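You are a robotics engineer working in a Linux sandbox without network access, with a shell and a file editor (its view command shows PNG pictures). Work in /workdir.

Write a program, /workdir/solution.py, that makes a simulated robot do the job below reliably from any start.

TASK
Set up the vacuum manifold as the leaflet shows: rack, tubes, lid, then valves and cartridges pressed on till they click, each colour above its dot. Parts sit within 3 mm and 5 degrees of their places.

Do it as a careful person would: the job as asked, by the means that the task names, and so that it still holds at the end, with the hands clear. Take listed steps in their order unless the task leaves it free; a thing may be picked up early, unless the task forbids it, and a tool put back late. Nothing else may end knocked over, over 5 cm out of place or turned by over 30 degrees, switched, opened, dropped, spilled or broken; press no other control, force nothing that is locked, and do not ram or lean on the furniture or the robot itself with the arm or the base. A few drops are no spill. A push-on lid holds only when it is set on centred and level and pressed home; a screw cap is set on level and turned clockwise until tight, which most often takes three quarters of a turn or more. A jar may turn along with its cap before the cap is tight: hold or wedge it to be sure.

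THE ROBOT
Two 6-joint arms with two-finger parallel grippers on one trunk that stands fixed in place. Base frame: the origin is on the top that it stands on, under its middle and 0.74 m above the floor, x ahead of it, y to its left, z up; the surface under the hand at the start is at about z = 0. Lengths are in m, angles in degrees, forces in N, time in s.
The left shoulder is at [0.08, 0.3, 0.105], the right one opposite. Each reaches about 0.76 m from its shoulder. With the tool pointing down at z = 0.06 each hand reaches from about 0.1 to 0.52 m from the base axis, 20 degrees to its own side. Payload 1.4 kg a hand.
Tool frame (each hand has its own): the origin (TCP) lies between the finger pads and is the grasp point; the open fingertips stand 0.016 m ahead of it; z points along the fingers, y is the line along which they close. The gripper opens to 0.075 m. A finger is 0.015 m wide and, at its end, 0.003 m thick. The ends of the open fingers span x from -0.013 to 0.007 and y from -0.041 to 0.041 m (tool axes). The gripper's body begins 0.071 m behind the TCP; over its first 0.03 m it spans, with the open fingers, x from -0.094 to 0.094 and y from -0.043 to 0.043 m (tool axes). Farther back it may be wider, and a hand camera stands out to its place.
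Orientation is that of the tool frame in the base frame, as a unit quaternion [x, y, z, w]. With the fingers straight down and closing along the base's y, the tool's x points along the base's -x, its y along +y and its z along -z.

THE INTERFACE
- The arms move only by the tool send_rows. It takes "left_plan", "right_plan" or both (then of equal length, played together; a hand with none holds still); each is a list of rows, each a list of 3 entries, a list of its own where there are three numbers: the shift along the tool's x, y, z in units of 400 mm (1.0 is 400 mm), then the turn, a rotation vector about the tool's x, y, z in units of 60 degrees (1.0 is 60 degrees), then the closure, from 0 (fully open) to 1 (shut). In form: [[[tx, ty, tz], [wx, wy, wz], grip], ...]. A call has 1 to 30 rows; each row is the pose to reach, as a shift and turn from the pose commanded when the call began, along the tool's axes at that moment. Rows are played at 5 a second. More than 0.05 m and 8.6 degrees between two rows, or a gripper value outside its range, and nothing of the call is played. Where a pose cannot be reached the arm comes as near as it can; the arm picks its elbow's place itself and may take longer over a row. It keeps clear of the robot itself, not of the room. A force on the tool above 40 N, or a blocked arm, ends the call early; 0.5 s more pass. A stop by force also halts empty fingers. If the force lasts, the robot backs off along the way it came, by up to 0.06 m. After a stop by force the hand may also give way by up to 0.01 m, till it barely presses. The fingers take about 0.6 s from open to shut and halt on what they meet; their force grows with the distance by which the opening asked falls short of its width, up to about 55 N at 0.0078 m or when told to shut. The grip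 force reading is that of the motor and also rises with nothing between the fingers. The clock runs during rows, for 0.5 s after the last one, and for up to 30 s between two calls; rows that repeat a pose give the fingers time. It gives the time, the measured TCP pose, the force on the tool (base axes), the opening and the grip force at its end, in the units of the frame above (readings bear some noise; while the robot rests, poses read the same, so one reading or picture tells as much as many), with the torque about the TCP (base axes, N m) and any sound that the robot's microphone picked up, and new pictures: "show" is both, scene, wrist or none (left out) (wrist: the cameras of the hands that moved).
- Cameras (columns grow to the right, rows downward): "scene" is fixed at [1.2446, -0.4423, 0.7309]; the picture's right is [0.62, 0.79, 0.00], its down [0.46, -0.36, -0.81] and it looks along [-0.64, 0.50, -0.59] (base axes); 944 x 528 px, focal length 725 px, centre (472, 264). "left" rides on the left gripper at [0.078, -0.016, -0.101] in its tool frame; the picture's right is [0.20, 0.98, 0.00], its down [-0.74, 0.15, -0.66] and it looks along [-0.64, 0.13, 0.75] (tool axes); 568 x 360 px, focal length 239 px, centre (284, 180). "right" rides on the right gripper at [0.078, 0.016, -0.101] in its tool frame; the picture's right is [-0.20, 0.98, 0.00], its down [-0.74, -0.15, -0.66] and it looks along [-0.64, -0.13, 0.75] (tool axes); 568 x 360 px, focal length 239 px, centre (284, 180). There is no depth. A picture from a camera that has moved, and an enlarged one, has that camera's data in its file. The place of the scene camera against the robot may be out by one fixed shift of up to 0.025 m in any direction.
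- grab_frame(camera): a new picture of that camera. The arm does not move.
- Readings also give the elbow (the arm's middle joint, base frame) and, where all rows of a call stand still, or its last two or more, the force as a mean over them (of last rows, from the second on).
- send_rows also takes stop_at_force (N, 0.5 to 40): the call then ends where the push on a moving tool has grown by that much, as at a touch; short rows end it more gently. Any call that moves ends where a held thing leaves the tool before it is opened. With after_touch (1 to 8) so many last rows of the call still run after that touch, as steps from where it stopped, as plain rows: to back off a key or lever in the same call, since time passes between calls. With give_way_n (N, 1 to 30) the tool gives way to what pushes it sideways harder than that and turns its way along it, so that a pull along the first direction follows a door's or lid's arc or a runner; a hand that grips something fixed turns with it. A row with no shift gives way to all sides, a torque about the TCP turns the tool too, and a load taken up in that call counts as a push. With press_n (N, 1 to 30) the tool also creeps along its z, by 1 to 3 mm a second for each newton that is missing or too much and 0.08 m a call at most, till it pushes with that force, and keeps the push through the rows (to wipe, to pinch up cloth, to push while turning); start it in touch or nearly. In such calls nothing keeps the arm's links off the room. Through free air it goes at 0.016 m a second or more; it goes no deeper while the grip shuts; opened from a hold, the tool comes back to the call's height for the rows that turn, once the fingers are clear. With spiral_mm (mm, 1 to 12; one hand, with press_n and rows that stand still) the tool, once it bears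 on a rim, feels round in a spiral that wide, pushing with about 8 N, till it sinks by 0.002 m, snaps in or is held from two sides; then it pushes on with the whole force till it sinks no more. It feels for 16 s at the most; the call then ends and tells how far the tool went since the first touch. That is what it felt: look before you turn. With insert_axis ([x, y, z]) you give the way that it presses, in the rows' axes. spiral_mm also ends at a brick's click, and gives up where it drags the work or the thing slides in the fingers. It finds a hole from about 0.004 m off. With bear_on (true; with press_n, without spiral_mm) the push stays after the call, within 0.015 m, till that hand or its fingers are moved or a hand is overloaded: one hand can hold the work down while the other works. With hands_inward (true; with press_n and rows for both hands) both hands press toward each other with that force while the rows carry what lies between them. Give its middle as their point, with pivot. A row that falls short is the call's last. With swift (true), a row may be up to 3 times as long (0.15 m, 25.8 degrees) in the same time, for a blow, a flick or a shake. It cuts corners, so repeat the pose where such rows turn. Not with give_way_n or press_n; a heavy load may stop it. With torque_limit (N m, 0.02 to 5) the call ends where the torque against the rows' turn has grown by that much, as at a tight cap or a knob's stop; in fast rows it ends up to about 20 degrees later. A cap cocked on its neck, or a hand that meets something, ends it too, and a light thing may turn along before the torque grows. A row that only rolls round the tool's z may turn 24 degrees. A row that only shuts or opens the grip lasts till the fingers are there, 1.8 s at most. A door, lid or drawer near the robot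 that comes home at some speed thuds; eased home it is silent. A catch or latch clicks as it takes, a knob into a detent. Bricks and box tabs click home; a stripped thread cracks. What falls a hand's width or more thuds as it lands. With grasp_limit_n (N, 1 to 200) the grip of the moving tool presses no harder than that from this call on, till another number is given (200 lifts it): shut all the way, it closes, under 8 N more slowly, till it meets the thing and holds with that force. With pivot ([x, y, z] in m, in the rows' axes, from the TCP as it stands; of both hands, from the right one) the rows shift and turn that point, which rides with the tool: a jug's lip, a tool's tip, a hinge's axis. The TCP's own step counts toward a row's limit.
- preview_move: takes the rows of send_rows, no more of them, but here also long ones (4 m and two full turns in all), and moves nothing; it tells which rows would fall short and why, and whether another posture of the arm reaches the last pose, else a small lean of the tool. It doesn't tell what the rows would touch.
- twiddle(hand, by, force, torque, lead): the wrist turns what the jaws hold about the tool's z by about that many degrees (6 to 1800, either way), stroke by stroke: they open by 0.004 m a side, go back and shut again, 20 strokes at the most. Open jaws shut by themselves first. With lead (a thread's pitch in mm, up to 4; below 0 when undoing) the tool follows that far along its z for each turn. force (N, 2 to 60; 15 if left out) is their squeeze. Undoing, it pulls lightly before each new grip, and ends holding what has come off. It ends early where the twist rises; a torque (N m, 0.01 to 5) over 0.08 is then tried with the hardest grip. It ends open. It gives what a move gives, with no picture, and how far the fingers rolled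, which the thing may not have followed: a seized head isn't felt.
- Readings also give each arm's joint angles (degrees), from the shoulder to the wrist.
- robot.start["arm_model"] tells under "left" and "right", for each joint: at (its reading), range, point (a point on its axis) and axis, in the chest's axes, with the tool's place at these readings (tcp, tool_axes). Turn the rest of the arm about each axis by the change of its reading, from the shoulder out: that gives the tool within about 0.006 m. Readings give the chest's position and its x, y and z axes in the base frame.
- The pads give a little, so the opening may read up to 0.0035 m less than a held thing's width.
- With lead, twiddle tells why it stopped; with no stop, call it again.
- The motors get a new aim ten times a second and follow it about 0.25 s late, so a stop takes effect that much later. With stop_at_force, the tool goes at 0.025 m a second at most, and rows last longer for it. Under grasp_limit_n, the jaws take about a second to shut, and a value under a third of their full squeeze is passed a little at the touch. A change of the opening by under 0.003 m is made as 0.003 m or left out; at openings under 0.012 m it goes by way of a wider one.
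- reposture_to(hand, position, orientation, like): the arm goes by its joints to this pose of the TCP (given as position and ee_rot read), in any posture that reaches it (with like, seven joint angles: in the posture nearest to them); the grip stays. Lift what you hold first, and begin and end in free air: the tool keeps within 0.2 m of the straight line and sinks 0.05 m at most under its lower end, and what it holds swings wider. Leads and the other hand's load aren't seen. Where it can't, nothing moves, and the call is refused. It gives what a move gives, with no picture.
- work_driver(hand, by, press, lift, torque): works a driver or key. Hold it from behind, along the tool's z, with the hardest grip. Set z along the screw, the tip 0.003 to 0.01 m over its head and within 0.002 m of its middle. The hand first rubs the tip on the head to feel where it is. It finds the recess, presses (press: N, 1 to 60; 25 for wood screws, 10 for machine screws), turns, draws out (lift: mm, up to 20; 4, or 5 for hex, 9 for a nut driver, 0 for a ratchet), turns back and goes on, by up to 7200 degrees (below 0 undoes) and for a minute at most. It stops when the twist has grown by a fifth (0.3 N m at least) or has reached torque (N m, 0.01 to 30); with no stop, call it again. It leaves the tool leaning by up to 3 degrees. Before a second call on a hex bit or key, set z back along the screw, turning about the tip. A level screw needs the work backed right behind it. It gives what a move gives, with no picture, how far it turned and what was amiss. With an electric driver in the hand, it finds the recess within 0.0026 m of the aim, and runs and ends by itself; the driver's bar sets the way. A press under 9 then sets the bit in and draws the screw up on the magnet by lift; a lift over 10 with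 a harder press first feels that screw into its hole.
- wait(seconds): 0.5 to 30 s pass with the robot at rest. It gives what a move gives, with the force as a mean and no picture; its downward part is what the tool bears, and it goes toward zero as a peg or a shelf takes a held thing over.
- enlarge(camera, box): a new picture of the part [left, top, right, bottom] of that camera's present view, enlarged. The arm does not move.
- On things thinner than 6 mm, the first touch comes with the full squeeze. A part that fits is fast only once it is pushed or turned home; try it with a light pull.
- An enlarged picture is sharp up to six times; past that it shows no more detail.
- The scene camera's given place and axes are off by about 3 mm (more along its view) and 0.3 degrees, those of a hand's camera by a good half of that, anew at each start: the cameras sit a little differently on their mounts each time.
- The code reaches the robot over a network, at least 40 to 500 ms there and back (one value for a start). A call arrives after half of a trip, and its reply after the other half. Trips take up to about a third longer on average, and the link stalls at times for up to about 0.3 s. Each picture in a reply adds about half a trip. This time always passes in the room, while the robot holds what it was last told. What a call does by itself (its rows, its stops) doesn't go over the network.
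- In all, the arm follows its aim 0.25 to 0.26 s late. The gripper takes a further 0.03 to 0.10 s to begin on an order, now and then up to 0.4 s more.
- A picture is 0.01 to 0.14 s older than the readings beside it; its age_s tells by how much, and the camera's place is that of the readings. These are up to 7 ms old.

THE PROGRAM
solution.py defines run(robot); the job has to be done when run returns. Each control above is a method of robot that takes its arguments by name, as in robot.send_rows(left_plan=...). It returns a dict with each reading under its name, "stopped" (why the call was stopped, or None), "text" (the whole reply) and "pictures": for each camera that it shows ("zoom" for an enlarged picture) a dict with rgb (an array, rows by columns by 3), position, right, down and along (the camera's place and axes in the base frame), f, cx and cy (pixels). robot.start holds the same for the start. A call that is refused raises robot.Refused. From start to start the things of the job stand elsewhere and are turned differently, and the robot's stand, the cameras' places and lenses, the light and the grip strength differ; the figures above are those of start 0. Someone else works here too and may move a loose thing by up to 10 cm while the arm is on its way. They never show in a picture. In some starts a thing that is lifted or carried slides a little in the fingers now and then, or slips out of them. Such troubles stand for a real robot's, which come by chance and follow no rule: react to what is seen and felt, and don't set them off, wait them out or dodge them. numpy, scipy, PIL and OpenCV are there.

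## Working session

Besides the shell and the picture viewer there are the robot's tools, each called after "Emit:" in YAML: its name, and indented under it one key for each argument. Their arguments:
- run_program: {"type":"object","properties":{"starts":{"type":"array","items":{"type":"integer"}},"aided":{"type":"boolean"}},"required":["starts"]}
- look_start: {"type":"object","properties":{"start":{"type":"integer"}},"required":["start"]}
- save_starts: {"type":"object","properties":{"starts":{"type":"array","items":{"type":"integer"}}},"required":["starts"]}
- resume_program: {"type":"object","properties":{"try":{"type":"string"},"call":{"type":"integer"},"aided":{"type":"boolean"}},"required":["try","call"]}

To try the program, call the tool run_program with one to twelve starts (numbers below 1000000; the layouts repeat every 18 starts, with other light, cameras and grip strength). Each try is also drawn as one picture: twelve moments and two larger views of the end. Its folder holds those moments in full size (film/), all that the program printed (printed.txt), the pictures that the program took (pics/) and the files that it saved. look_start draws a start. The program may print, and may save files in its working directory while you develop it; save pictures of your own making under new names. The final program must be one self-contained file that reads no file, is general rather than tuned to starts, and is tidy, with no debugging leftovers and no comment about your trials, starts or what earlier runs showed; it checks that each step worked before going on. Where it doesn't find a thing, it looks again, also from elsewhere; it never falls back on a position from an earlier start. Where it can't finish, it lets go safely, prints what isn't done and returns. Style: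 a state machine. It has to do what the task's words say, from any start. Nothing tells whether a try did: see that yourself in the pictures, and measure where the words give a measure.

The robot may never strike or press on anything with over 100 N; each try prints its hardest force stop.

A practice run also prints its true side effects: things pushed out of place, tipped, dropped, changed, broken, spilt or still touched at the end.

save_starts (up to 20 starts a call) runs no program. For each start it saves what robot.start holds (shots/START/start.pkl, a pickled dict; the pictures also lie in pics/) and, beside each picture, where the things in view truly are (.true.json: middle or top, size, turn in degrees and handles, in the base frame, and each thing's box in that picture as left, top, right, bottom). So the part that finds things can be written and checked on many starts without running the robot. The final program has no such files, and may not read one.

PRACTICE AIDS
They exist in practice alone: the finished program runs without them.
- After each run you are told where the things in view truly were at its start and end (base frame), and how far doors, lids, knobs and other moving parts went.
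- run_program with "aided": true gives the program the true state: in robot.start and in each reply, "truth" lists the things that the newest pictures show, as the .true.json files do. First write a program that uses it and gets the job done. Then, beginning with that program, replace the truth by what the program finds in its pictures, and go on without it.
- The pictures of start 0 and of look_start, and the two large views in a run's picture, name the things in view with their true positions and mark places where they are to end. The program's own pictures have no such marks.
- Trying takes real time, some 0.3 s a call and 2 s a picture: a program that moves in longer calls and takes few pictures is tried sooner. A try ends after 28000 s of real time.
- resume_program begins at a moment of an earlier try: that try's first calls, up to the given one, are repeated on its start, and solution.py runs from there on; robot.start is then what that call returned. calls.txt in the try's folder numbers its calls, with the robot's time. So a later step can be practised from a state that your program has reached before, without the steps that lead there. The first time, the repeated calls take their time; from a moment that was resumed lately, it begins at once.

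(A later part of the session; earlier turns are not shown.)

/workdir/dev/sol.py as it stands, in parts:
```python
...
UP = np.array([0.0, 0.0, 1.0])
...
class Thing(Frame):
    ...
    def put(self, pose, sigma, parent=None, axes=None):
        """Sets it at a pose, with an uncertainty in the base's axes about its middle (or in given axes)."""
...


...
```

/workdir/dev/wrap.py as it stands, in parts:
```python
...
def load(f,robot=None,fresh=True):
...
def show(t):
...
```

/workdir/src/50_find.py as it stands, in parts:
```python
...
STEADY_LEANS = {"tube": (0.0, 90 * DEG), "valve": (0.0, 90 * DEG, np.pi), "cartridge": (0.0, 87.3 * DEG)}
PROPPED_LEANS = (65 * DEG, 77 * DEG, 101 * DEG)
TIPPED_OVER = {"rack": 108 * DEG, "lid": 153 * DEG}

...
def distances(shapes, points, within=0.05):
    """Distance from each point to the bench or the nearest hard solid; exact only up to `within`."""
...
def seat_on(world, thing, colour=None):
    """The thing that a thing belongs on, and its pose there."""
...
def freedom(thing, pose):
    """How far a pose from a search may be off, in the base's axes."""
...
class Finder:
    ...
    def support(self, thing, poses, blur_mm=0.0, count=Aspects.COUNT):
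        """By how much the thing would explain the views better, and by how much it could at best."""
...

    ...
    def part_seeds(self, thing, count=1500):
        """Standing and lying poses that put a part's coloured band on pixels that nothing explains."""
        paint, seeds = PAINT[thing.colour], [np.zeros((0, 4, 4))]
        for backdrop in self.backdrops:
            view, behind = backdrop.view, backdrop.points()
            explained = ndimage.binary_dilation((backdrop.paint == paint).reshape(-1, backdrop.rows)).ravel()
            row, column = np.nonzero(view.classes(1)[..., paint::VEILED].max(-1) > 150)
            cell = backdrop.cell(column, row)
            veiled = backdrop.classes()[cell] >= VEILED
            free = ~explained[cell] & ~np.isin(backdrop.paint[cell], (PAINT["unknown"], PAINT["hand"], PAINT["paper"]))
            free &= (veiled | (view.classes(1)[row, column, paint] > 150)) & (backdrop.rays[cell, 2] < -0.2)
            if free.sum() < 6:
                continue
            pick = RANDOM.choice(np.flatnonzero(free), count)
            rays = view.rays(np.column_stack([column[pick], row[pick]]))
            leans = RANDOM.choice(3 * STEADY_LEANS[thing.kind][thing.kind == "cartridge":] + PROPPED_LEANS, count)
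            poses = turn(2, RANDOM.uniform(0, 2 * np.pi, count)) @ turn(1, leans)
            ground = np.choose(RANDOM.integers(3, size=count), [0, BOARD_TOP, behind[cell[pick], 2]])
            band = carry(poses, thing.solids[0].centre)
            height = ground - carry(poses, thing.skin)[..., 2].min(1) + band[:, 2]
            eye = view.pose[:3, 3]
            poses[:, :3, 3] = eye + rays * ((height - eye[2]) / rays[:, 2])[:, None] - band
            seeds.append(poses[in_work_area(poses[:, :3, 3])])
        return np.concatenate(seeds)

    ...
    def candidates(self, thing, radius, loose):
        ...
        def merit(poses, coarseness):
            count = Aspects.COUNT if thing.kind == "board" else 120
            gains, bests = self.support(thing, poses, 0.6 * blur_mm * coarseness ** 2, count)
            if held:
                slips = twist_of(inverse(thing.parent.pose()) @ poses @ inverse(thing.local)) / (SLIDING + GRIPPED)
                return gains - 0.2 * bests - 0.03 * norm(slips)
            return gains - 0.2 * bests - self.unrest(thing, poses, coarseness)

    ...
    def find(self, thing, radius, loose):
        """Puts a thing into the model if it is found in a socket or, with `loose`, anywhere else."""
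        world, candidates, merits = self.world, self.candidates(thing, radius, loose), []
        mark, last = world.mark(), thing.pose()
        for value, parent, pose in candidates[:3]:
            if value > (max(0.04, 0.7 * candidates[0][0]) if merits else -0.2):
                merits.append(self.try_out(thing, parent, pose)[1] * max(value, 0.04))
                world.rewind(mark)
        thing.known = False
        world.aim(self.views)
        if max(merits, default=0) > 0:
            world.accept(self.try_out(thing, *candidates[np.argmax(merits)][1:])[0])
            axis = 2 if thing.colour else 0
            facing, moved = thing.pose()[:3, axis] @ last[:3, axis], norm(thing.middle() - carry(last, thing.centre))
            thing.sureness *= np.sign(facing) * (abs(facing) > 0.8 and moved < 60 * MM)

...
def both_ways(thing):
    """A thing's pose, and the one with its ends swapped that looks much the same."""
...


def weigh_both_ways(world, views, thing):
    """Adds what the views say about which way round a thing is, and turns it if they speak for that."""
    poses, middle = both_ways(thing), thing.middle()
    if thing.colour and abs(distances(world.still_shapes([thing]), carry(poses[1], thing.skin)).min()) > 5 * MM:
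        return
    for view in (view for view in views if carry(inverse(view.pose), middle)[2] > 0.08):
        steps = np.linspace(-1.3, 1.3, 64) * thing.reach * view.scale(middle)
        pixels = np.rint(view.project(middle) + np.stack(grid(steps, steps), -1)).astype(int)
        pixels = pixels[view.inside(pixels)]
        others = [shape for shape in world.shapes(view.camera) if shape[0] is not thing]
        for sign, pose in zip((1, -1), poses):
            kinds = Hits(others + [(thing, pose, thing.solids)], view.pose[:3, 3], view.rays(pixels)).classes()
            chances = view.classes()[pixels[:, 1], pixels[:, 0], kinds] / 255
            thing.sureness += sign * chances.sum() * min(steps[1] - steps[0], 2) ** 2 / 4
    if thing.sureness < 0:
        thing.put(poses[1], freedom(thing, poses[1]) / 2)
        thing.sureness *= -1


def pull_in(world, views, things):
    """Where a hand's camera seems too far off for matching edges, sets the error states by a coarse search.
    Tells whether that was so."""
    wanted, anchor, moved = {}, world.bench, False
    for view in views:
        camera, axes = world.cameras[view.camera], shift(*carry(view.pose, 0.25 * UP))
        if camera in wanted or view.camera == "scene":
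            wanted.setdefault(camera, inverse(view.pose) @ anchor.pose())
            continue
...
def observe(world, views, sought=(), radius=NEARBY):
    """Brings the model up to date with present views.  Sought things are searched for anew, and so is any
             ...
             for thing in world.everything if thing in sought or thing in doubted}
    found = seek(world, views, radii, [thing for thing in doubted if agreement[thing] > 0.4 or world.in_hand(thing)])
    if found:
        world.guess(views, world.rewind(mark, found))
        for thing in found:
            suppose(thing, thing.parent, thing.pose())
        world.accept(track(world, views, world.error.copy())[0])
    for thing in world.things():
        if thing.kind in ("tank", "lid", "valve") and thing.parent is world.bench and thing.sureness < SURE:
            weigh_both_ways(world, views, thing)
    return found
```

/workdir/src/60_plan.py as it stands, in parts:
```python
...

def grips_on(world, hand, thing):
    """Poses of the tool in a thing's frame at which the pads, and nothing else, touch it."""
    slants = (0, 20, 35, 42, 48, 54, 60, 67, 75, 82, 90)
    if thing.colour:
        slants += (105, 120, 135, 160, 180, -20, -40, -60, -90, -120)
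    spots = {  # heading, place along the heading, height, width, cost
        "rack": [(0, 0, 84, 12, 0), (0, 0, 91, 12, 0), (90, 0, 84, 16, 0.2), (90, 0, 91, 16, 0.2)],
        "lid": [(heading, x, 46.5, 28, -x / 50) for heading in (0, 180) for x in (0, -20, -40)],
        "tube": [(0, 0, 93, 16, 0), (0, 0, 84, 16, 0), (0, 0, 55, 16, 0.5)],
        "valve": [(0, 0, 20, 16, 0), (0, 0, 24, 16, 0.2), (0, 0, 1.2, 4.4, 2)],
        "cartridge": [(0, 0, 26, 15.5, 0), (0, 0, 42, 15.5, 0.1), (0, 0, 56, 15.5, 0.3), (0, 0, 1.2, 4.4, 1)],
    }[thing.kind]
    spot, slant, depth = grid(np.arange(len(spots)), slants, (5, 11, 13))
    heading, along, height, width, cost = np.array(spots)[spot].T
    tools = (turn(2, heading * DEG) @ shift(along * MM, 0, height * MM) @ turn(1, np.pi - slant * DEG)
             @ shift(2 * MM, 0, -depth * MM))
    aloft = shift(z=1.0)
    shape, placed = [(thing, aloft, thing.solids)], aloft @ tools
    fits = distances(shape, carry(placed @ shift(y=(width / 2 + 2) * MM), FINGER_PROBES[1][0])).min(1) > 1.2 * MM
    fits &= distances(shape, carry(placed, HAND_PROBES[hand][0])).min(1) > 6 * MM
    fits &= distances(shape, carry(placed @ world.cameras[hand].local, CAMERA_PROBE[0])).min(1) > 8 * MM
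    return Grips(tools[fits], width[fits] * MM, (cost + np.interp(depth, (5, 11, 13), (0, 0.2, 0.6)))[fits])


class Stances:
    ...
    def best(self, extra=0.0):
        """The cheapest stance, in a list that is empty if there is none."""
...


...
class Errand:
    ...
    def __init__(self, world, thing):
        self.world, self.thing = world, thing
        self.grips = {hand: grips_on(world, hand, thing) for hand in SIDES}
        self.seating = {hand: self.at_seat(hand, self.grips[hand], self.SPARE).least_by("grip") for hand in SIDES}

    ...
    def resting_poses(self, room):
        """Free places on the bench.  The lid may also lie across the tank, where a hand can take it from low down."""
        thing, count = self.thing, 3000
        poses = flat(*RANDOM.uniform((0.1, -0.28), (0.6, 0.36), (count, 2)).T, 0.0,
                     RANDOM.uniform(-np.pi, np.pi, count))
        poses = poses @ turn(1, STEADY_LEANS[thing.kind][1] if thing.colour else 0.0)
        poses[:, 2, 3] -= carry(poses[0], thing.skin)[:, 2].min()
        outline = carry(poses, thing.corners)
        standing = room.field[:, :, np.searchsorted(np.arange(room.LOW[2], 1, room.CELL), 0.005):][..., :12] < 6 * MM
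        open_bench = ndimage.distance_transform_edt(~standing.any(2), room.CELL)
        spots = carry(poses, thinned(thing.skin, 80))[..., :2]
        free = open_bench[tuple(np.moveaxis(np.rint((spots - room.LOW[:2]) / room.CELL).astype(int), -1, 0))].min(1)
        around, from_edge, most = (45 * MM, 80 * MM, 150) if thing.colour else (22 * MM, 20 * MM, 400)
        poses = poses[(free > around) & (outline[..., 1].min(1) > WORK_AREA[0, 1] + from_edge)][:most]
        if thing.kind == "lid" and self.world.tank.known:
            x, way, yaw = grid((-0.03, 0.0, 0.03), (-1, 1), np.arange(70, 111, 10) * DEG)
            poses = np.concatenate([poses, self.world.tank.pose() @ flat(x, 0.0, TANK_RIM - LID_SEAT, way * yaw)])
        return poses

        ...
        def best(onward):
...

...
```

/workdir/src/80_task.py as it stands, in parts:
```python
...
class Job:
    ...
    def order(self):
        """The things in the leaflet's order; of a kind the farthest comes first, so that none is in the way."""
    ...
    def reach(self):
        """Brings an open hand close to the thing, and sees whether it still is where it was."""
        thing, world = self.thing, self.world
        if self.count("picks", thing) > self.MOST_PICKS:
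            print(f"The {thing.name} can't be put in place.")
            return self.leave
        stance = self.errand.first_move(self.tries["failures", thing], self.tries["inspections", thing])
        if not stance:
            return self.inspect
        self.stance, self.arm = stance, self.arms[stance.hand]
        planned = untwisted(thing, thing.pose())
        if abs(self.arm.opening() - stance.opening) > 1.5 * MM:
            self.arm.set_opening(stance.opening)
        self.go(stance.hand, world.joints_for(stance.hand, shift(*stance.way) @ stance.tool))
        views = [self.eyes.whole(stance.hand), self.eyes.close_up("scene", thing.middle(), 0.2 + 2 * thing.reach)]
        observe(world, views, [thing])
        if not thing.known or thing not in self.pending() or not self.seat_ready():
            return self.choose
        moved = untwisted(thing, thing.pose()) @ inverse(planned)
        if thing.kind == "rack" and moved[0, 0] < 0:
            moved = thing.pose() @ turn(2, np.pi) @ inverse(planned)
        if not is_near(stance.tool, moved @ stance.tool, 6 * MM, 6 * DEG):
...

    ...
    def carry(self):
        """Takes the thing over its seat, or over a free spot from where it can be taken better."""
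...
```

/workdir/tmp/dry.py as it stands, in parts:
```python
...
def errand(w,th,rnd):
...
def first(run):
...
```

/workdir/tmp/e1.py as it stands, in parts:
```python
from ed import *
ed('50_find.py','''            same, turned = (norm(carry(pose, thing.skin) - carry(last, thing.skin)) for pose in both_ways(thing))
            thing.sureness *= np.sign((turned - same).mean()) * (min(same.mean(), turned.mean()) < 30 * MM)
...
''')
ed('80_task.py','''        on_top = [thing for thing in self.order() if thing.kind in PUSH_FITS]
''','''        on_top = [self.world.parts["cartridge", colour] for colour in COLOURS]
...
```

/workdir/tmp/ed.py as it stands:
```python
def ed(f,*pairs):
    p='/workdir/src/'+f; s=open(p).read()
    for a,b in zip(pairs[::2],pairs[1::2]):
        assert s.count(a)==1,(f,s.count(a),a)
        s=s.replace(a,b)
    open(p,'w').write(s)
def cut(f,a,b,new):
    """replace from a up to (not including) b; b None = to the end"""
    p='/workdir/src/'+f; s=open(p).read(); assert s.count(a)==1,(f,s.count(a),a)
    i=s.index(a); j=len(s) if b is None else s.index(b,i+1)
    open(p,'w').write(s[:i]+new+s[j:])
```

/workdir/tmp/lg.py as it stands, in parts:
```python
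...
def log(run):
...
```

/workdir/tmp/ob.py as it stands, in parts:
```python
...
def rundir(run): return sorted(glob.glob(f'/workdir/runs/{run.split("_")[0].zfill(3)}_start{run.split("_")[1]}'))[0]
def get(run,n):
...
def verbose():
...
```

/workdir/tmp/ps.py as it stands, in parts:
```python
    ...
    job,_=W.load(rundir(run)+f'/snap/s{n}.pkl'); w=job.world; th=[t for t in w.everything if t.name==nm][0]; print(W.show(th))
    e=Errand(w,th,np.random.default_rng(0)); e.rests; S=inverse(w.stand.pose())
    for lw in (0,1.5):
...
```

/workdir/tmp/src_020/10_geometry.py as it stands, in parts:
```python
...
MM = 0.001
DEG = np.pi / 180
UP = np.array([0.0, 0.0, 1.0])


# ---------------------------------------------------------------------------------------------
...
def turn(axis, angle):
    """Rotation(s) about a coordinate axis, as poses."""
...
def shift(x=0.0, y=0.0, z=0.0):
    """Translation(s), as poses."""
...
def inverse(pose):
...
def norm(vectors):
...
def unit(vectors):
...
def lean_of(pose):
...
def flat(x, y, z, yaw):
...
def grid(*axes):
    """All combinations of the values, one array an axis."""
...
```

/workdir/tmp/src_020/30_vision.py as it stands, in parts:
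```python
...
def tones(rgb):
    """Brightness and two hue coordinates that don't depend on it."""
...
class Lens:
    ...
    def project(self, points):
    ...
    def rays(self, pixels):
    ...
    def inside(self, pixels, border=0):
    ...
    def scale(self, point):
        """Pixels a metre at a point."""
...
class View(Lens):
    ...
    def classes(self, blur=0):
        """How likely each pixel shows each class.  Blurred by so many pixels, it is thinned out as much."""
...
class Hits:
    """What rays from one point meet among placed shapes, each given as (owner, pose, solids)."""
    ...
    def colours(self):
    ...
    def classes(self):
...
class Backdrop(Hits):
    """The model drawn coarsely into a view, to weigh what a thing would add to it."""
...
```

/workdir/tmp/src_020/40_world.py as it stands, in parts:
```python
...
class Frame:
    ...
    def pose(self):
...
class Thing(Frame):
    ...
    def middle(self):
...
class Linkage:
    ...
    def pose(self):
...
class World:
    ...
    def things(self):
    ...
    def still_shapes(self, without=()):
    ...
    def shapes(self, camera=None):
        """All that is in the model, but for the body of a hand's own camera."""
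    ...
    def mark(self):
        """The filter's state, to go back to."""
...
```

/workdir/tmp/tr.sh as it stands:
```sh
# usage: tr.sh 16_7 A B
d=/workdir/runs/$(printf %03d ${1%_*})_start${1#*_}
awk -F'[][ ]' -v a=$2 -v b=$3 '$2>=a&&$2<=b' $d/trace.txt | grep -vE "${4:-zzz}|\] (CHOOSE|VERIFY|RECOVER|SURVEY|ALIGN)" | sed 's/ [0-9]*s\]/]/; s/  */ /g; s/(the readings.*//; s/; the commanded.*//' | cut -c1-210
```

```bash
cd /workdir/tmp; python3 - <<'E'
from ed import *
ed('10_geometry.py','''UP = np.array([0.0, 0.0, 1.0])
''','''UP = np.array([0.0, 0.0, 1.0])
RANDOM = np.random.default_rng(0)
''')
cut('60_plan.py','def grips_on','    aloft = shift(z=1.0)','''def tipped_over(thing):
    return thing.kind in TIPPED_OVER and lean_of(thing.pose()) > 25 * DEG


def grip_spots(thing):
    """Where a thing can be held: frames with z outward and y across it, and for each a width and a cost.
    What has tipped over can also be held by the edge of a plate."""
    spots = {  # heading, place along the heading, height, width, cost
        "rack": [(0, 0, 84, 12, 0), (0, 0, 91, 12, 0), (90, 0, 84, 16, 0.2), (90, 0, 91, 16, 0.2)],
        "lid": [(heading, x, 46.5, 28, -x / 50) for heading in (0, 180) for x in (0, -20, -40)],
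        "tube": [(0, 0, 93, 16, 0), (0, 0, 84, 16, 0), (0, 0, 55, 16, 0.5)],
        "valve": [(0, 0, 20, 16, 0), (0, 0, 24, 16, 0.2), (0, 0, 1.2, 4.4, 2)],
        "cartridge": [(0, 0, 26, 15.5, 0), (0, 0, 42, 15.5, 0.1), (0, 0, 56, 15.5, 0.3), (0, 0, 1.2, 4.4, 1)],
    }[thing.kind]
    spots = [(np.eye(4), *spot) for spot in spots]
    plates = {  # level, side, how far out from the middle, thickness
        "rack": [(2, 1, 29, 4), (57.5, 1, 12, 5)], "lid": [(30.8, 1, 41, 10.5), (30.8, -1, 41, 10.5)]}
    for level, side, out, thickness in plates[thing.kind] if tipped_over(thing) else []:
        spots += [(shift(z=level * MM) @ turn(0, side * 90 * DEG), heading, x, out, thickness, 1 - x / 50)
                  for heading in (0, 180) for x in (0, -44)]
    frames, heading, along, height, widths, costs = (np.array(column) for column in zip(*spots))
    return frames @ turn(2, heading * DEG) @ shift(along * MM, 0, height * MM), widths * MM, costs


def grips_on(world, hand, thing):
    """Poses of the tool in a thing's frame at which the pads, and nothing else, touch it."""
    slants = (0, 20, 35, 42, 48, 54, 60, 67, 75, 82, 90)
    if thing.colour:
        slants += (105, 120, 135, 160, 180, -20, -40, -60, -90, -120)
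    frames, widths, costs = grip_spots(thing)
    spot, slant, depth = grid(np.arange(len(frames)), slants, (5, 11, 13))
    tools, width, cost = frames[spot] @ turn(1, np.pi - slant * DEG) @ shift(2 * MM, 0, -depth * MM), widths[spot], costs[spot]
''')
ed('60_plan.py','shift(y=(width / 2 + 2) * MM)','shift(y=width / 2 + 2 * MM)','width[fits] * MM, (cost','width[fits], (cost',
'''    tools, width, cost = frames[spot] @ turn(1, np.pi - slant * DEG) @ shift(2 * MM, 0, -depth * MM), widths[spot], costs[spot]
    aloft = shift(z=1.0)
''','''    tools = frames[spot] @ turn(1, np.pi - slant * DEG) @ shift(2 * MM, 0, -depth * MM)
    width, cost, aloft = widths[spot], costs[spot], shift(z=1.0)
''',
'''        poses[:, 2, 3] -= carry(poses[0], thing.skin)[:, 2].min()
        outline''','''        if self.tipped_over:
            poses[::3] = poses[::3] @ turn(0, TIPPED_OVER[thing.kind])
        poses[:, 2, 3] -= carry(poses, thing.corners)[..., 2].min(1)
        outline''',
'''        self.world, self.thing = world, thing
''','''        self.world, self.thing, self.tipped_over = world, thing, tipped_over(thing)
''')
ed('80_task.py','if thing.kind == "rack" and moved[0, 0] < 0:','if thing.kind == "rack" and thing.pose()[:3, 0] @ planned[:3, 0] < 0:')
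E
sed -i 's/,np.random.default_rng(0))/)/' ps.py p7.py p11.py; cat dry.py; cd ..; python3 build.py; cd tmp; ls /workdir/runs/020_start59/snap | tr '\n' ' ' | cut -c1-400
```

```text
"""dry run of the planner over a surveyed world"""
from ob import *
def setq(w,h,q):
    a=w.arms[h]; a.set_reading(a.reading_for(q))
def slant(s):
    G=inverse(s.pose)@s.tool; return np.arccos(-G[2,2])/DEG*(-1 if G[2,0]>0 else 1)
def go(w,h,tool,rnd):
    q=w.joints_for(h,tool) if tool.ndim==2 else tool
    p=find_path(w,h,q,rnd); setq(w,h,q); return 'X' if p is None else ''
def errand(w,th,rnd):
    P={h:mirrored(h,PARKED) for h in SIDES}
    for h in SIDES: setq(w,h,P[h])
    e=Errand(w,th,rnd); s=(th.colour[0]+th.kind[0].upper() if th.colour else th.kind)+':'
    for k in range(4):
        for lw in (0,1.5,3,4.5):
            a=e.pick_up(0,lw*MM)
            if a: break
        if a is None: s+='NOPICK'; break
        h=a.hand; w.openings[h]=a.opening
        p=go(w,h,shift(*a.way)@a.tool,rnd); setq(w,h,w.joints_for(h,a.tool)); w.openings[h]=a.width-.0015
        th.put(a.pose,GRIPPED,w.hands[h]); setq(w,h,w.joints_for(h,shift(z=a.lift)@a.tool))
        b,seat=e.put_down(h)
        if b is None: s+='NOPUT'; break
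        p+=go(w,h,shift(z=b.lift)@b.tool,rnd); w.openings[h]=b.opening
        th.put(b.pose,GRIPPED); setq(w,h,w.joints_for(h,shift(*b.way)@b.tool)); p+=go(w,h,P[h],rnd)
        s+='%s%.0f(%.0f%s%s)'%(h[0].upper(),slant(a),a.cost,p,'~%g'%lw if lw else '')+('d%.0f'%((ENTRY[th.kind]-b.lift)/MM) if seat and ENTRY[th.kind]-b.lift>.015 else '')+('^' if not seat and b.pose[2,3]>.05 else '')
        if seat: break
    else: s+='LOOP'
    for h in SIDES: setq(w,h,P[h])
    return s
def sim(job):
    w=job.world; rnd=np.random.default_rng(0); out=[]
    for th in job.order():
        out.append(errand(w,th,rnd)); hd,st=seat_on(w,th); th.put(hd.pose()@st,GRIPPED,hd)
    return ' '.join(out)
def first(run):
    import re
    d=rundir(run); n=re.search(r'\[(\d+) \d+s\] REACH',open(d+'/trace.txt').read())[1]
    return W.load(f'{d}/snap/s{n}.pkl')[0]
if __name__=='__main__':
    for run in sys.argv[1:]: t=time.time(); print(run,sim(first(run)),'%.0fs'%(time.time()-t),flush=True)
end.pkl o100.pkl o105.pkl o110.pkl o116.pkl o121.pkl o126.pkl o132.pkl o138.pkl o144.pkl o15.pkl o150.pkl o23.pkl o29.pkl o35.pkl o44.pkl o49.pkl o5.pkl o64.pkl o70.pkl o74.pkl o79.pkl o85.pkl o9.pkl o90.pkl o95.pkl s0.pkl s100.pkl s105.pkl s110.pkl s116.pkl s121.pkl s126.pkl s132.pkl s138.pkl s144.pkl s15.pkl s150.pkl s23.pkl s29.pkl s35.pkl s44.pkl s49.pkl s53.pkl s56.pkl s64.pkl s70.pkl s74.pkl
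```

```bash
cd /workdir/tmp; sed -i 's/find_path(w,h,q,rnd)/find_path(w,h,q)/; s/Errand(w,th,rnd)/Errand(w,th)/; s/for k in range(4):/for k in range(5):/' dry.py; cat > tip.py <<'E'
from dry import *
import resource
kind=sys.argv[1]; rnd=np.random.default_rng(int(sys.argv[2]))
for run in sys.argv[3:]:
    if ':' in run: job=W.load(f'{rundir(run.split(":")[0])}/snap/s{run.split(":")[1]}.pkl')[0]; w=job.world; th=getattr(w,kind)
    else:
        job=first(run); w=job.world; th=getattr(w,kind)
        if kind=='lid':
            for t in job.order()[:5]: hd,st=seat_on(w,t); t.put(hd.pose()@st,GRIPPED,hd)
        while True:
            u=rnd.random(); x,y,_=th.middle()*(1-u)+u*w.tank.middle()+rnd.normal(0,.05,3)
            P=flat(x,y,0.,rnd.uniform(0,7))@turn(0,TIPPED_OVER[kind])@shift(*-th.centre); P[2,3]-=carry(P,th.corners)[:,2].min()
            if distances(w.still_shapes([th]),carry(P,th.skin)).min()<-.001: P[2,3]+=.008
            if distances(w.still_shapes([th]),carry(P,th.skin)).min()>-.001: break
        th.put(P,GRIPPED)
    t=time.time(); s=W.show(th); print(run,s,errand(w,th,rnd),'%.0fs'%(time.time()-t),resource.getrusage(0).ru_maxrss//1000,flush=True)
E
(timeout 500 python3 tip.py rack 0 20_59:74 20_63:73 20_54 20_55 20_56 20_57 20_58 20_60 20_61 20_62 > a.txt 2>&1 &) ; timeout 500 python3 tip.py lid 0 20_54 20_55 20_56 20_57 20_58 20_60 20_61 20_62; cat a.txt
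```

```text
20_54 lid@bench [529.9 234.1  38.3] l153.0 y169.5 lid:L-90(26)^L90(17)^R75(6)^L82(2) 5s 247
20_55 lid@bench [526.7 179.5  38.3] l153.0 y-99.1 lid:R90(20)^L90(11)^R75(1) 4s 247
20_56 lid@bench [544.8 213.3  38.3] l153.0 y143.5 lid:NOPICK 2s 247
20_57 lid@bench [674.1 177.4  38.3] l153.0 y-26.1 lid:NOPICK 3s 310
20_58 lid@bench [305.4 282.8  30.3] l153.0 y20.9 lid:R90(15)^L54(4)R60(1) 3s 310
20_60 lid@bench [500.  277.6  38.3] l153.0 y119.8 lid:NOPICK 2s 310
20_61 lid@bench [517.1 171.1  38.3] l153.0 y-159.5 lid:L90(11)^R75(1) 3s 310
20_62 lid@bench [492.5 176.5  38.3] l153.0 y106.7 lid:NOPICK 2s 310
20_59:74 rack@bench [622.7 127.5  28.2] l100.2 y-130.4 rack:R-90(8)R60(1) 7s 299
20_63:73 rack@bench [628.  134.5  28.8] l100.8 y-170.4 rack:L90(8)L67(1) 6s 299
20_54 rack@bench [645.4 150.7  28.8] l108.0 y-26.1 rack:L90(9)R90(3)d42 7s 356
```

```bash
cd /workdir/tmp; sleep 40; cat a.txt; for n in 61 67 72 79 85; do python3 ob.py -q 20_62:$n | tail -1 | cut -c1-200; done; python3 ob.py -q -v 20_58:132,145 | grep -v found | cut -c1-250; python3 ob.py -q 20_59:64 20_63:62 | grep -v found
```

```text
20_59:74 rack@bench [622.7 127.5  28.2] l100.2 y-130.4 rack:R-90(8)R60(1) 7s 299
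20_63:73 rack@bench [628.  134.5  28.8] l100.8 y-170.4 rack:L90(8)L67(1) 6s 299
20_54 rack@bench [645.4 150.7  28.8] l108.0 y-26.1 rack:L90(9)R90(3)d42 7s 356
20_55 rack@bench [547.2 149.3  28.8] l108.0 y20.9 rack:R90(8)R75(3)d30 4s 356
20_56 rack@bench [516.5  87.8  28.8] l108.0 y123.9 rack:L90(9)R67(1) 8s 363
20_57 rack@bench [520.4 177.7  28.8] l108.0 y6.5 rack:L90(8)R90(4)d42 7s 409
20_58 rack@bench [577.9 148.8  28.8] l108.0 y55.7 rack:R90(12)R75(5)R60(1) 5s 409
20_60 rack@bench [563.9 186.5  28.8] l108.0 y170.1 rack:L90(8)L90(3)d42 4s 409
20_61 rack@bench [548.3 101.   28.8] l108.0 y-52.1 rack:L90(7)R75(3)d30 7s 485
20_62 rack@bench [525.1 172.1  28.8] l108.0 y-136.7 rack:R90(8)R75(3)d30 5s 485
20_62 61 5.0s ['rack@bench [633.2 176.8  29.7] l108.0 y143.3']
20_62 67 4.9s ['rack@bench [633.7 175.9  31. ] l108.2 y143.3']
20_62 72 7.0s ['rack@bench [632.4 176.4  29.4] l108.1 y143.2']
20_62 79 4.9s ['rack@bench [633.1 176.3  30.2] l107.9 y143.1']
20_62 85 5.2s ['rack@bench [632.6 176.5  29.9] l108.1 y143.2']
 cand green tube -3.49 [652.  31.  67.] 0; -4.44 [321.  80.  58.] 0; -4.53 [609.  23.  67.] 0; -5.04 [217.  80.  58.] 0;
 cand green tube 3.15 [432.  47.  50.] 0; 2.37 [431.  46.  58.] 0; 1.15 [428.  43.  65.] 0; 0.61 [432.  39.  21.] 72;
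20_58 132 3.6s ['green tube@bench [432.   47.7  50. ] l0.2 y-118.6']
 cand green tube -3.57 [652.  31.  67.] 0; -4.41 [321.  80.  58.] 0; -4.49 [609.  23.  67.] 0; -4.89 [217.  80.  58.] 0;
 cand green tube 3.14 [432.  47.  50.] 0; 2.07 [430.  45.  58.] 0; 1.81 [464.  91.  25.] 57; 1.06 [467.  93.  26.] 62;
20_58 145 3.7s ['green tube@bench [431.9  47.9  50. ] l0.2 y-137.5']
20_59 64 7.7s ['rack@bench [622.7 127.6  28.5] l100.4 y-129.9']
20_63 62 5.4s ['rack@bench [628.3 134.4  29.1] l100.9 y-170.0']
```

```bash
cd /workdir/tmp; python3 - <<'E'
from ed import *
cut('50_find.py','def weigh_both_ways','def pull_in','''def likeness(view, others, thing, pose):
    """About how many pixels around a thing have the colours that they would have with it at a pose."""
    steps = np.linspace(-1.3, 1.3, 64) * thing.reach * view.scale(thing.middle())
    pixels = np.rint(view.project(thing.middle()) + np.stack(grid(steps, steps), -1)).astype(int)
    pixels = pixels[view.inside(pixels)]
    kinds = Hits(others + [(thing, pose, thing.solids)], view.pose[:3, 3], view.rays(pixels)).classes()
    return view.classes()[pixels[:, 1], pixels[:, 0], kinds].sum() / 255 * min(steps[1] - steps[0], 2) ** 2 / 4


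def paleness(view, others, thing, pose):
    """How much paler than beside it a view is where a tube at a pose has its clear wall."""
    eye, axis = view.pose[:3, 3], carry(pose, np.outer(np.linspace(8, 68, 30) * MM, UP))
    points = axis + np.array([-12, 12, -4, 0, 4])[:, None, None] * MM * unit(np.cross(axis - eye, pose[:3, 2]))
    band = (thing, pose, thing.solids[:1])
    hits, pixels = Hits(others + [band], eye, unit(points - eye).reshape(-1, 3)), np.rint(view.project(points))
    column, row = np.moveaxis((pixels * view.inside(pixels)[..., None]).astype(int), -1, 0)
    surplus = (tones(view.rgb[row, column]) - tones(hits.colours()).reshape(points.shape)) @ (1, 6, 0)
    shown = view.inside(pixels).all(0) & (hits.depth.reshape(5, -1) > norm(points - eye) - 4 * MM)
    contrast = np.clip(surplus - surplus[:2].max(0), 0, 0.4) * shown
    return contrast[2:].sum() * min(view.scale(thing.middle()) * MM, 2)


def weigh_both_ways(world, views, thing):
    """Adds what the views say about which way round a thing is, and turns it if they speak for that."""
    poses, evidence = both_ways(thing), paleness if thing.kind == "tube" else likeness
    if thing.colour and abs(distances(world.still_shapes([thing]), carry(poses[1], thing.skin)).min()) > 5 * MM:
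        return
    for view in (view for view in views if carry(inverse(view.pose), thing.middle())[2] > 0.08):
        others = [shape for shape in world.shapes(view.camera) if shape[0] is not thing]
        thing.sureness += evidence(view, others, thing, poses[0]) - evidence(view, others, thing, poses[1])
    if thing.sureness < 0:
        thing.put(poses[1], freedom(thing, poses[1]) / 2, axes=shift(*carry(poses[1], thing.solids[0].centre)))
        thing.sureness *= -1


''')
ed('50_find.py','if thing.kind in ("tank", "lid", "valve") and','if thing.kind in ("tank", "lid", "tube", "valve") and',
'''            facing, moved = thing.pose()[:3, axis] @ last[:3, axis], norm(thing.middle() - carry(last, thing.centre))
''','''            facing, moved = thing.pose()[:3, axis] @ last[:3, axis], norm(thing.band() - last_band)
''','mark, last = world.mark(), thing.pose()','mark, last, last_band = world.mark(), thing.pose(), thing.band()')
E
cd ..; python3 build.py; cd tmp; cat > pale.py <<'E'
from ob import *
import re,sol
op=sol.paleness
def pal(v,o,t,p):
    r=op(v,o,t,p); print('%s %.0f'%(v.camera[0],r),end=' | '); return r
sol.paleness=pal; sol.SURE=1e9
for a in sys.argv[1:]:
    run,ns=a.split(':')
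    for n in ns.split(','):
        w,views,sought=get(run,n); print(run,n,end=': '); observe(w,views,sought,*w.args)
        print([W.show(t)+' s%.0f'%t.sureness for t in w.things() if t.kind=='tube' and t.parent is w.bench])
E
grep -l "tube@bench" /workdir/runs/0{15,16,17,18,20}_*/trace.txt; python3 pale.py 20_55:134,138,215,220,225,278,299 20_61:129,135,177,181,186,253,257,268,335,344; python3 lg.py 20_61 129 129 "green tube";  python3 lg.py 20_61 335 335 "green tube"
```

```text
/workdir/runs/015_start2/trace.txt
/workdir/runs/018_start37/trace.txt
/workdir/runs/020_start55/trace.txt
/workdir/runs/020_start58/trace.txt
/workdir/runs/020_start61/trace.txt
20_55 134: s 0 | s 22 | l 0 | l 13 | r 0 | r 23 | s 0 | s 50 | s 0 | s 48 | ['green tube@bench [506.2 -95.2   7.8] l90.0 y-88.2 s156']
20_55 138: r 1 | r 56 | s 0 | s 0 | ['green tube@bench [507.6 -93.2   7.7] l90.0 y-89.7 s55']
20_55 215: s 0 | s 8 | l 0 | l 17 | r 0 | r 4 | s 0 | s 18 | s 0 | s 18 | ['yellow tube@bench [339.1  46.4  15.9] l90.0 y3.2 s64']
20_55 220: r 55 | r 1 | s 30 | s 0 | ['yellow tube@bench [339.1  46.6  15.8] l90.0 y2.9 s84']
20_55 225: l 45 | l 0 | s 28 | s 1 | ['yellow tube@bench [339.1  46.4  15.9] l89.9 y3.2 s72']
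20_55 278: l 12 | l 3 | s 29 | s 3 | ['yellow tube@bench [339.   46.1  15.8] l89.9 y3.1 s35']
20_55 299: s 14 | s 0 | l 24 | l 0 | r 15 | r 1 | s 0 | s 1 | s 32 | s 1 | ['yellow tube@bench [279.3  49.8  15.8] l90.0 y-2.4 s82']
20_61 129: s 8 | s 1 | l 8 | l 2 | r 5 | r 1 | s 16 | s 0 | s 16 | s 1 | ['green tube@bench [335.   68.6  53.9] l89.9 y163.5 s47']
20_61 135: r 36 | r 3 | s 23 | s 0 | ['green tube@bench [335.1  68.7  53.9] l89.9 y163.8 s56']
20_61 177: s 0 | s 4 | l 0 | l 0 | s 0 | s 9 | s 0 | s 0 | ['green tube@bench [472.7 -43.2 105.8] l145.3 y96.5 s13']
20_61 181: r 12 | r 25 | s 20 | s 13 | ['green tube@bench [445.6 -47.5  81.1] l90.0 y40.4 s6']
20_61 186: l 18 | l 9 | s 17 | s 11 | ['green tube@bench [503.    0.1  81.1] l89.9 y-140.7 s16']
20_61 253: r 21 | r 5 | s 18 | s 12 | ['green tube@bench [502.9   0.4  81.3] l90.6 y-140.7 s22']
20_61 257: r 14 | r 0 | s 17 | s 13 | ['green tube@bench [502.2  -0.1  80.5] l89.3 y-140.3 s18']
20_61 268: l 10 | l 0 | s 20 | s 12 | ['green tube@bench [504.6   1.   81.1] l89.8 y-138.9 s18']
20_61 335: r 46 | r 1 | s 58 | s 0 | ['green tube@bench [ 337.7 -198.8    7.9] l89.8 y-103.5 s102']
20_61 344: r 63 | r 0 | s 72 | s 1 | ['green tube@bench [ 341.2 -194.9    7.8] l90.0 y-103.4 s134']
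129 enlarge ['camera'] None None [('green tube', array([316.,  76.,  35.]), 51)]
335 enlarge ['camera'] None None [('green tube', array([ 324., -197.,    8.]), 90)]
```

```bash
cd /workdir/tmp; python3 lg.py 20_61 121 141 "green tube" | awk '{$2="";$3="";print}' | uniq -f1 | cut -c1-120; sh tr.sh 20_61 140 164 'zzz' | cut -c1-200; python3 ob.py 20_61:146,154 | tail -1 | cut -c1-100
```

```text
121   None None [('green tube', array([316., 76., 35.]), 51)]
122   'position', 'orientation'] None None [('green tube', array([316., 76., 35.]), 51)]
123   None None [('green tube', array([316., 76., 35.]), 51)]
139   'grasp_limit_n'] None None [('green tube', array([317., 75., 35.]), 51)]
140   None None [('green tube', array([316., 75., 83.]), 50)]
141   None None [('green tube', array([433., 98., 424.]), 66)]
[140] CARRY w 14.8 
[146] look 2.4s right hand [ 1.1 -0.5 -0.4] inhand [ 0.5 -0. -0.4 0. 0.4 0. ]; LOST green cartridge;
[151] settle 10.4 in 4
[154] look 1.5s right hand [ 0.2 -0.4 1.2] inhand [ 0.3 0. -0.1 -0. 0. -0. ];
[158] settle 11.9 in 4
[158] INSERT off [ 9.6 -4.2 84.7 -1.8 -3.5 -0.1] 
[163] BACK_OUT off [13.3 1.2 69.5 -2.4 -5. -0.1] 
[164] CARRY w 14.8 
20_61 154 1.2s ['green tube@hand [485.2   1.5 151.8] l4.0 y-159.3 [ 0.3  0.  -0.1 -0.   0.  -0. ]']
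```

View /workdir/tmp/m.png

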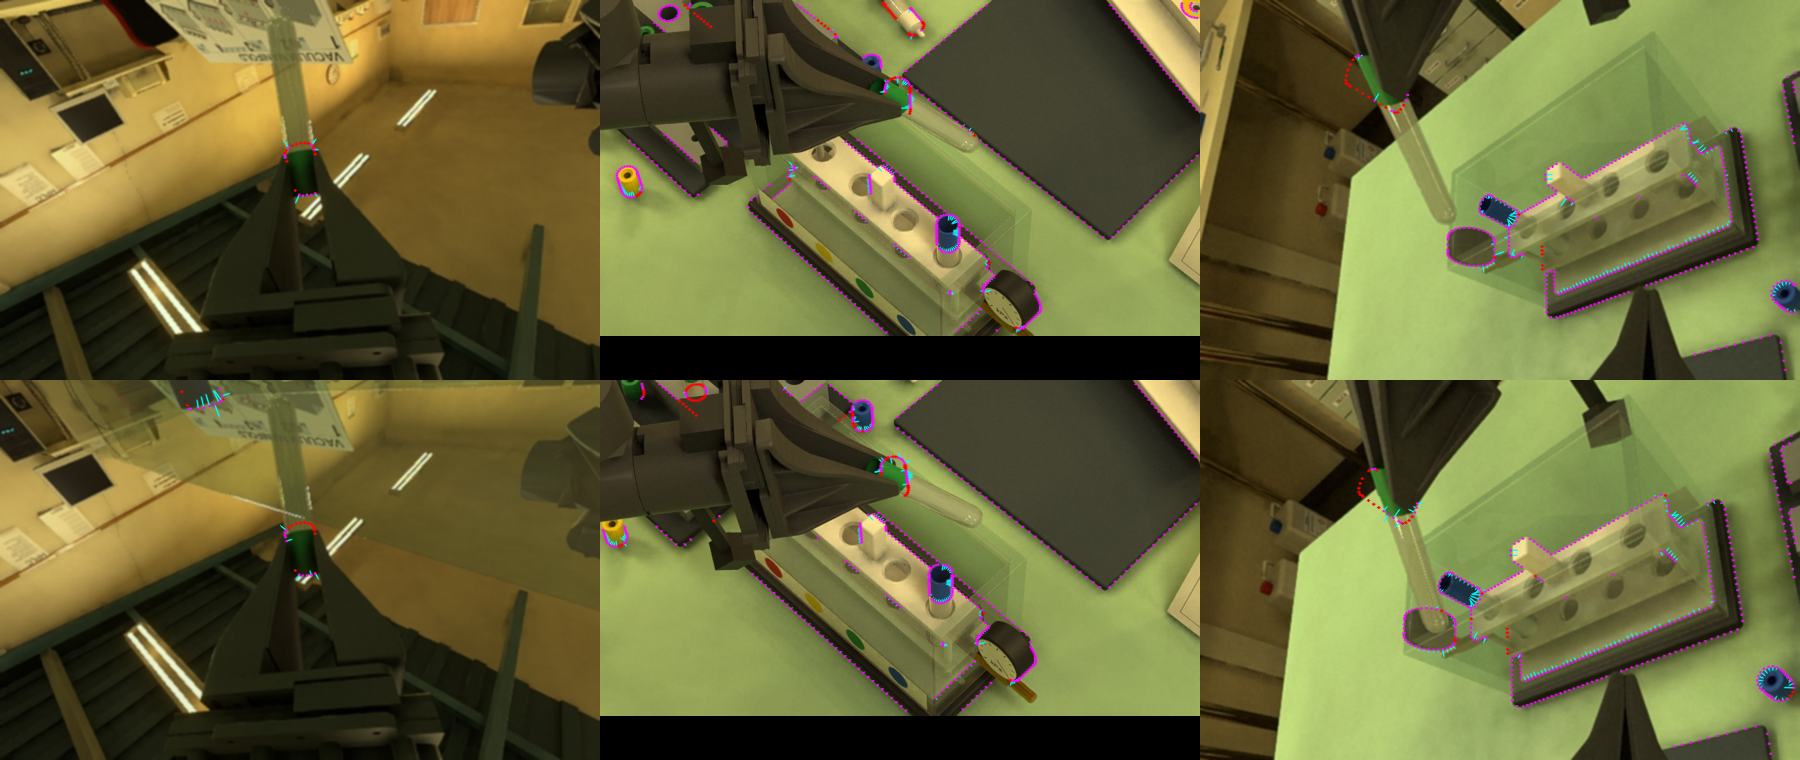

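```bash
cd /workdir/tmp; python3 - <<'E'
from ed import *
cut('50_find.py','def paleness','def pull_in','''def weigh_both_ways(world, views, thing):
    """Adds what the views say about which way round a thing is, and turns it if they speak for that."""
    poses = np.array(both_ways(thing))
    if thing.colour and abs(distances(world.still_shapes([thing]), carry(poses[1], thing.skin)).min()) > 5 * MM:
        return
    for view in (view for view in views if carry(inverse(view.pose), thing.middle())[2] > 0.08):
        others = [shape for shape in world.shapes(view.camera) if shape[0] is not thing]
        if thing.kind == "tube":
            thing.sureness += 70 * Backdrop(view, others).paleness(poses)[0] @ (1, -1)
        else:
            thing.sureness += likeness(view, others, thing, poses[0]) - likeness(view, others, thing, poses[1])
    if thing.sureness < 0:
        thing.put(poses[1], freedom(thing, poses[1]) / 2)
        thing.sureness *= -1


''')
s=open('/workdir/src/30_vision.py').read()
s+='''
    def paleness(self, poses):
        """For a tube at each pose: how much paler the view is along its clear wall than beside it, and how
        much it could be at best."""
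        view, axis = self.view, carry(poses, np.outer(np.linspace(10, 62, 10) * MM, UP))
        across = unit(np.cross(axis - self.origin, poses[:, None, :3, 2]))
        points = axis + np.array([-12, 12, -3, 3])[:, None, None, None] * MM * across
        pixel = np.rint(view.project(points))
        inside = view.inside(pixel).all(0)
        column, row = np.moveaxis((pixel * inside[..., None]).astype(int), -1, 0)
        cell = self.cell(column, row)
        surplus = (tones(view.rgb[row, column]) - tones(self.colours())[cell]) @ (1, 6, 0)
        weight = inside * (self.depth[cell] > norm(points - self.origin) - 4 * MM)[2:]
        weight = weight * np.minimum(norm(pixel[0] - pixel[1]) / 40, 1)
        contrast = np.clip((surplus[2:] - surplus[:2].max(0)) / 0.4, 0, 1)
        return (weight * contrast).mean((0, 2)), weight.mean((0, 2))
'''
open('/workdir/src/30_vision.py','w').write(s)
ed('50_find.py','''            gains, bests = self.support(thing, poses, 0.6 * blur_mm * coarseness ** 2, count)
''','''            gains, bests = self.support(thing, poses, 0.6 * blur_mm * coarseness ** 2, count)
            if thing.kind == "tube":
                pale, shown = np.sum([backdrop.paleness(poses) for backdrop in self.backdrops], 0)
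                gains *= 0.55 + 0.75 * (pale + 0.1) / (shown + 0.4)
''',
'''            leans = RANDOM.choice(3 * STEADY_LEANS[thing.kind][thing.kind == "cartridge":] + PROPPED_LEANS, count)
''','''            leans = RANDOM.choice(STEADY_LEANS[thing.kind][thing.kind == "cartridge":], count)
            propped = RANDOM.random(count) < (0.25 if thing.kind == "valve" else 0.5)
            leans[propped] = RANDOM.normal(80, 35 if thing.parent else 15, propped.sum()) * DEG
''','''PROPPED_LEANS = (65 * DEG, 77 * DEG, 101 * DEG)
''','')
E
cd ..; python3 build.py; cd tmp; cat > pale.py <<'E'
from ob import *
from lg import log
import re,sol
if '-v' in sys.argv: verbose(); sys.argv.remove('-v')
for a in sys.argv[1:]:
    run,ns=a.split(':'); L=log(run)
    for n in ns.split(','):
        w,views,sought=get(run,n); t0=time.time(); observe(w,views,sought,*w.args)
        T={t['name']:t for t in L[int(n)]['r'].get('truth') or []}
        tr=lambda t:[((np.array(T[k]['centre'])*1000),T[k].get('tilt')) for k in T if k.startswith(t.colour) and k.endswith('tube')]
        print(run,n,'%.1fs'%(time.time()-t0),*[W.show(t)+' s%.0f'%t.sureness+str(tr(t)) for t in w.things() if t.kind=='tube' and not isinstance(t.parent,Thing)],flush=True)
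E
(python3 pale.py 20_55:134,138,215,220,225,278,299 20_58:132,145 >a.txt 2>&1 &); python3 pale.py 20_61:129,135,146,154,177,181,186,253,257,268,335,344; cat a.txt
```

```text
20_61 129 4.1s green tube@bench [328.6  75.9  35.8] l52.2 y176.4 s0[(array([316.,  76.,  35.]), 51)]
20_61 135 2.2s green tube@bench [329.5  75.6  36.2] l56.0 y174.8 s-0[(array([316.,  76.,  35.]), 51)]
20_61 146 2.0s green tube@hand [480.4  -1.  186.8] l0.7 y80.3 s-0[(array([477.,  16., 195.]), 40)]
20_61 154 1.5s green tube@hand [494.7  17.3 163.1] l43.3 y-131.5 s-0[(array([482.,  18., 162.]), 45)]
20_61 177 5.0s green tube@bench [445.5 -19.7  47.2] l41.5 y-5.2 s1[(array([489.,   0.,  81.]), 90)]
20_61 181 2.2s green tube@bench [444.  -48.7  81.1] l89.9 y40.1 s6[(array([489.,   0.,  81.]), 90)]
20_61 186 2.0s green tube@bench [503.    0.1  81.1] l89.9 y-140.8 s12[(array([489.,   0.,  81.]), 90)]
20_61 253 2.2s green tube@bench [502.2   0.2  80.1] l88.8 y-140.1 s26[(array([489.,   0.,  81.]), 90)]
20_61 257 2.2s green tube@bench [502.9   0.4  81.4] l90.4 y-140.4 s10[(array([489.,   0.,  81.]), 90)]
20_61 268 2.2s green tube@bench [503.1  -0.2  81.4] l90.1 y-138.7 s3[(array([491.,   1.,  81.]), 90)]
20_61 335 1.2s green tube@bench [ 337.7 -198.8    7.9] l89.8 y-103.5 s112[(array([ 324., -197.,    8.]), 90)]
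20_61 344 1.5s green tube@bench [ 341.3 -194.9    7.8] l90.0 y-103.4 s139[(array([ 327., -195.,    8.]), 90)]
20_55 134 4.4s green tube@bench [506.7 -95.2   7.8] l90.0 y-88.9 s189[(array([507., -95.,   8.]), 90)]
20_55 138 1.8s green tube@bench [507.3 -93.3   7.7] l89.9 y-89.3 s47[(array([507., -95.,   8.]), 90)]
20_55 215 5.1s yellow tube@bench [339.1  46.4  15.8] l90.1 y3.4 s66[(array([340.,  45.,  16.]), 90)]
20_55 220 2.3s yellow tube@bench [339.1  46.6  15.8] l90.0 y2.9 s76[(array([340.,  45.,  16.]), 90)]
20_55 225 2.0s yellow tube@bench [339.1  46.4  15.8] l89.9 y3.2 s77[(array([340.,  45.,  16.]), 90)]
20_55 278 2.1s yellow tube@bench [339.   46.1  15.8] l89.9 y3.0 s24[(array([340.,  45.,  16.]), 90)]
20_55 299 5.0s yellow tube@bench [279.2  49.7  15.8] l90.0 y-2.1 s83[(array([280.,  49.,  16.]), 90)]
20_58 132 4.1s green tube@bench [432.   47.7  50. ] l0.2 y-127.3 s0[(array([426.,  49.,  50.]), 0)]
```

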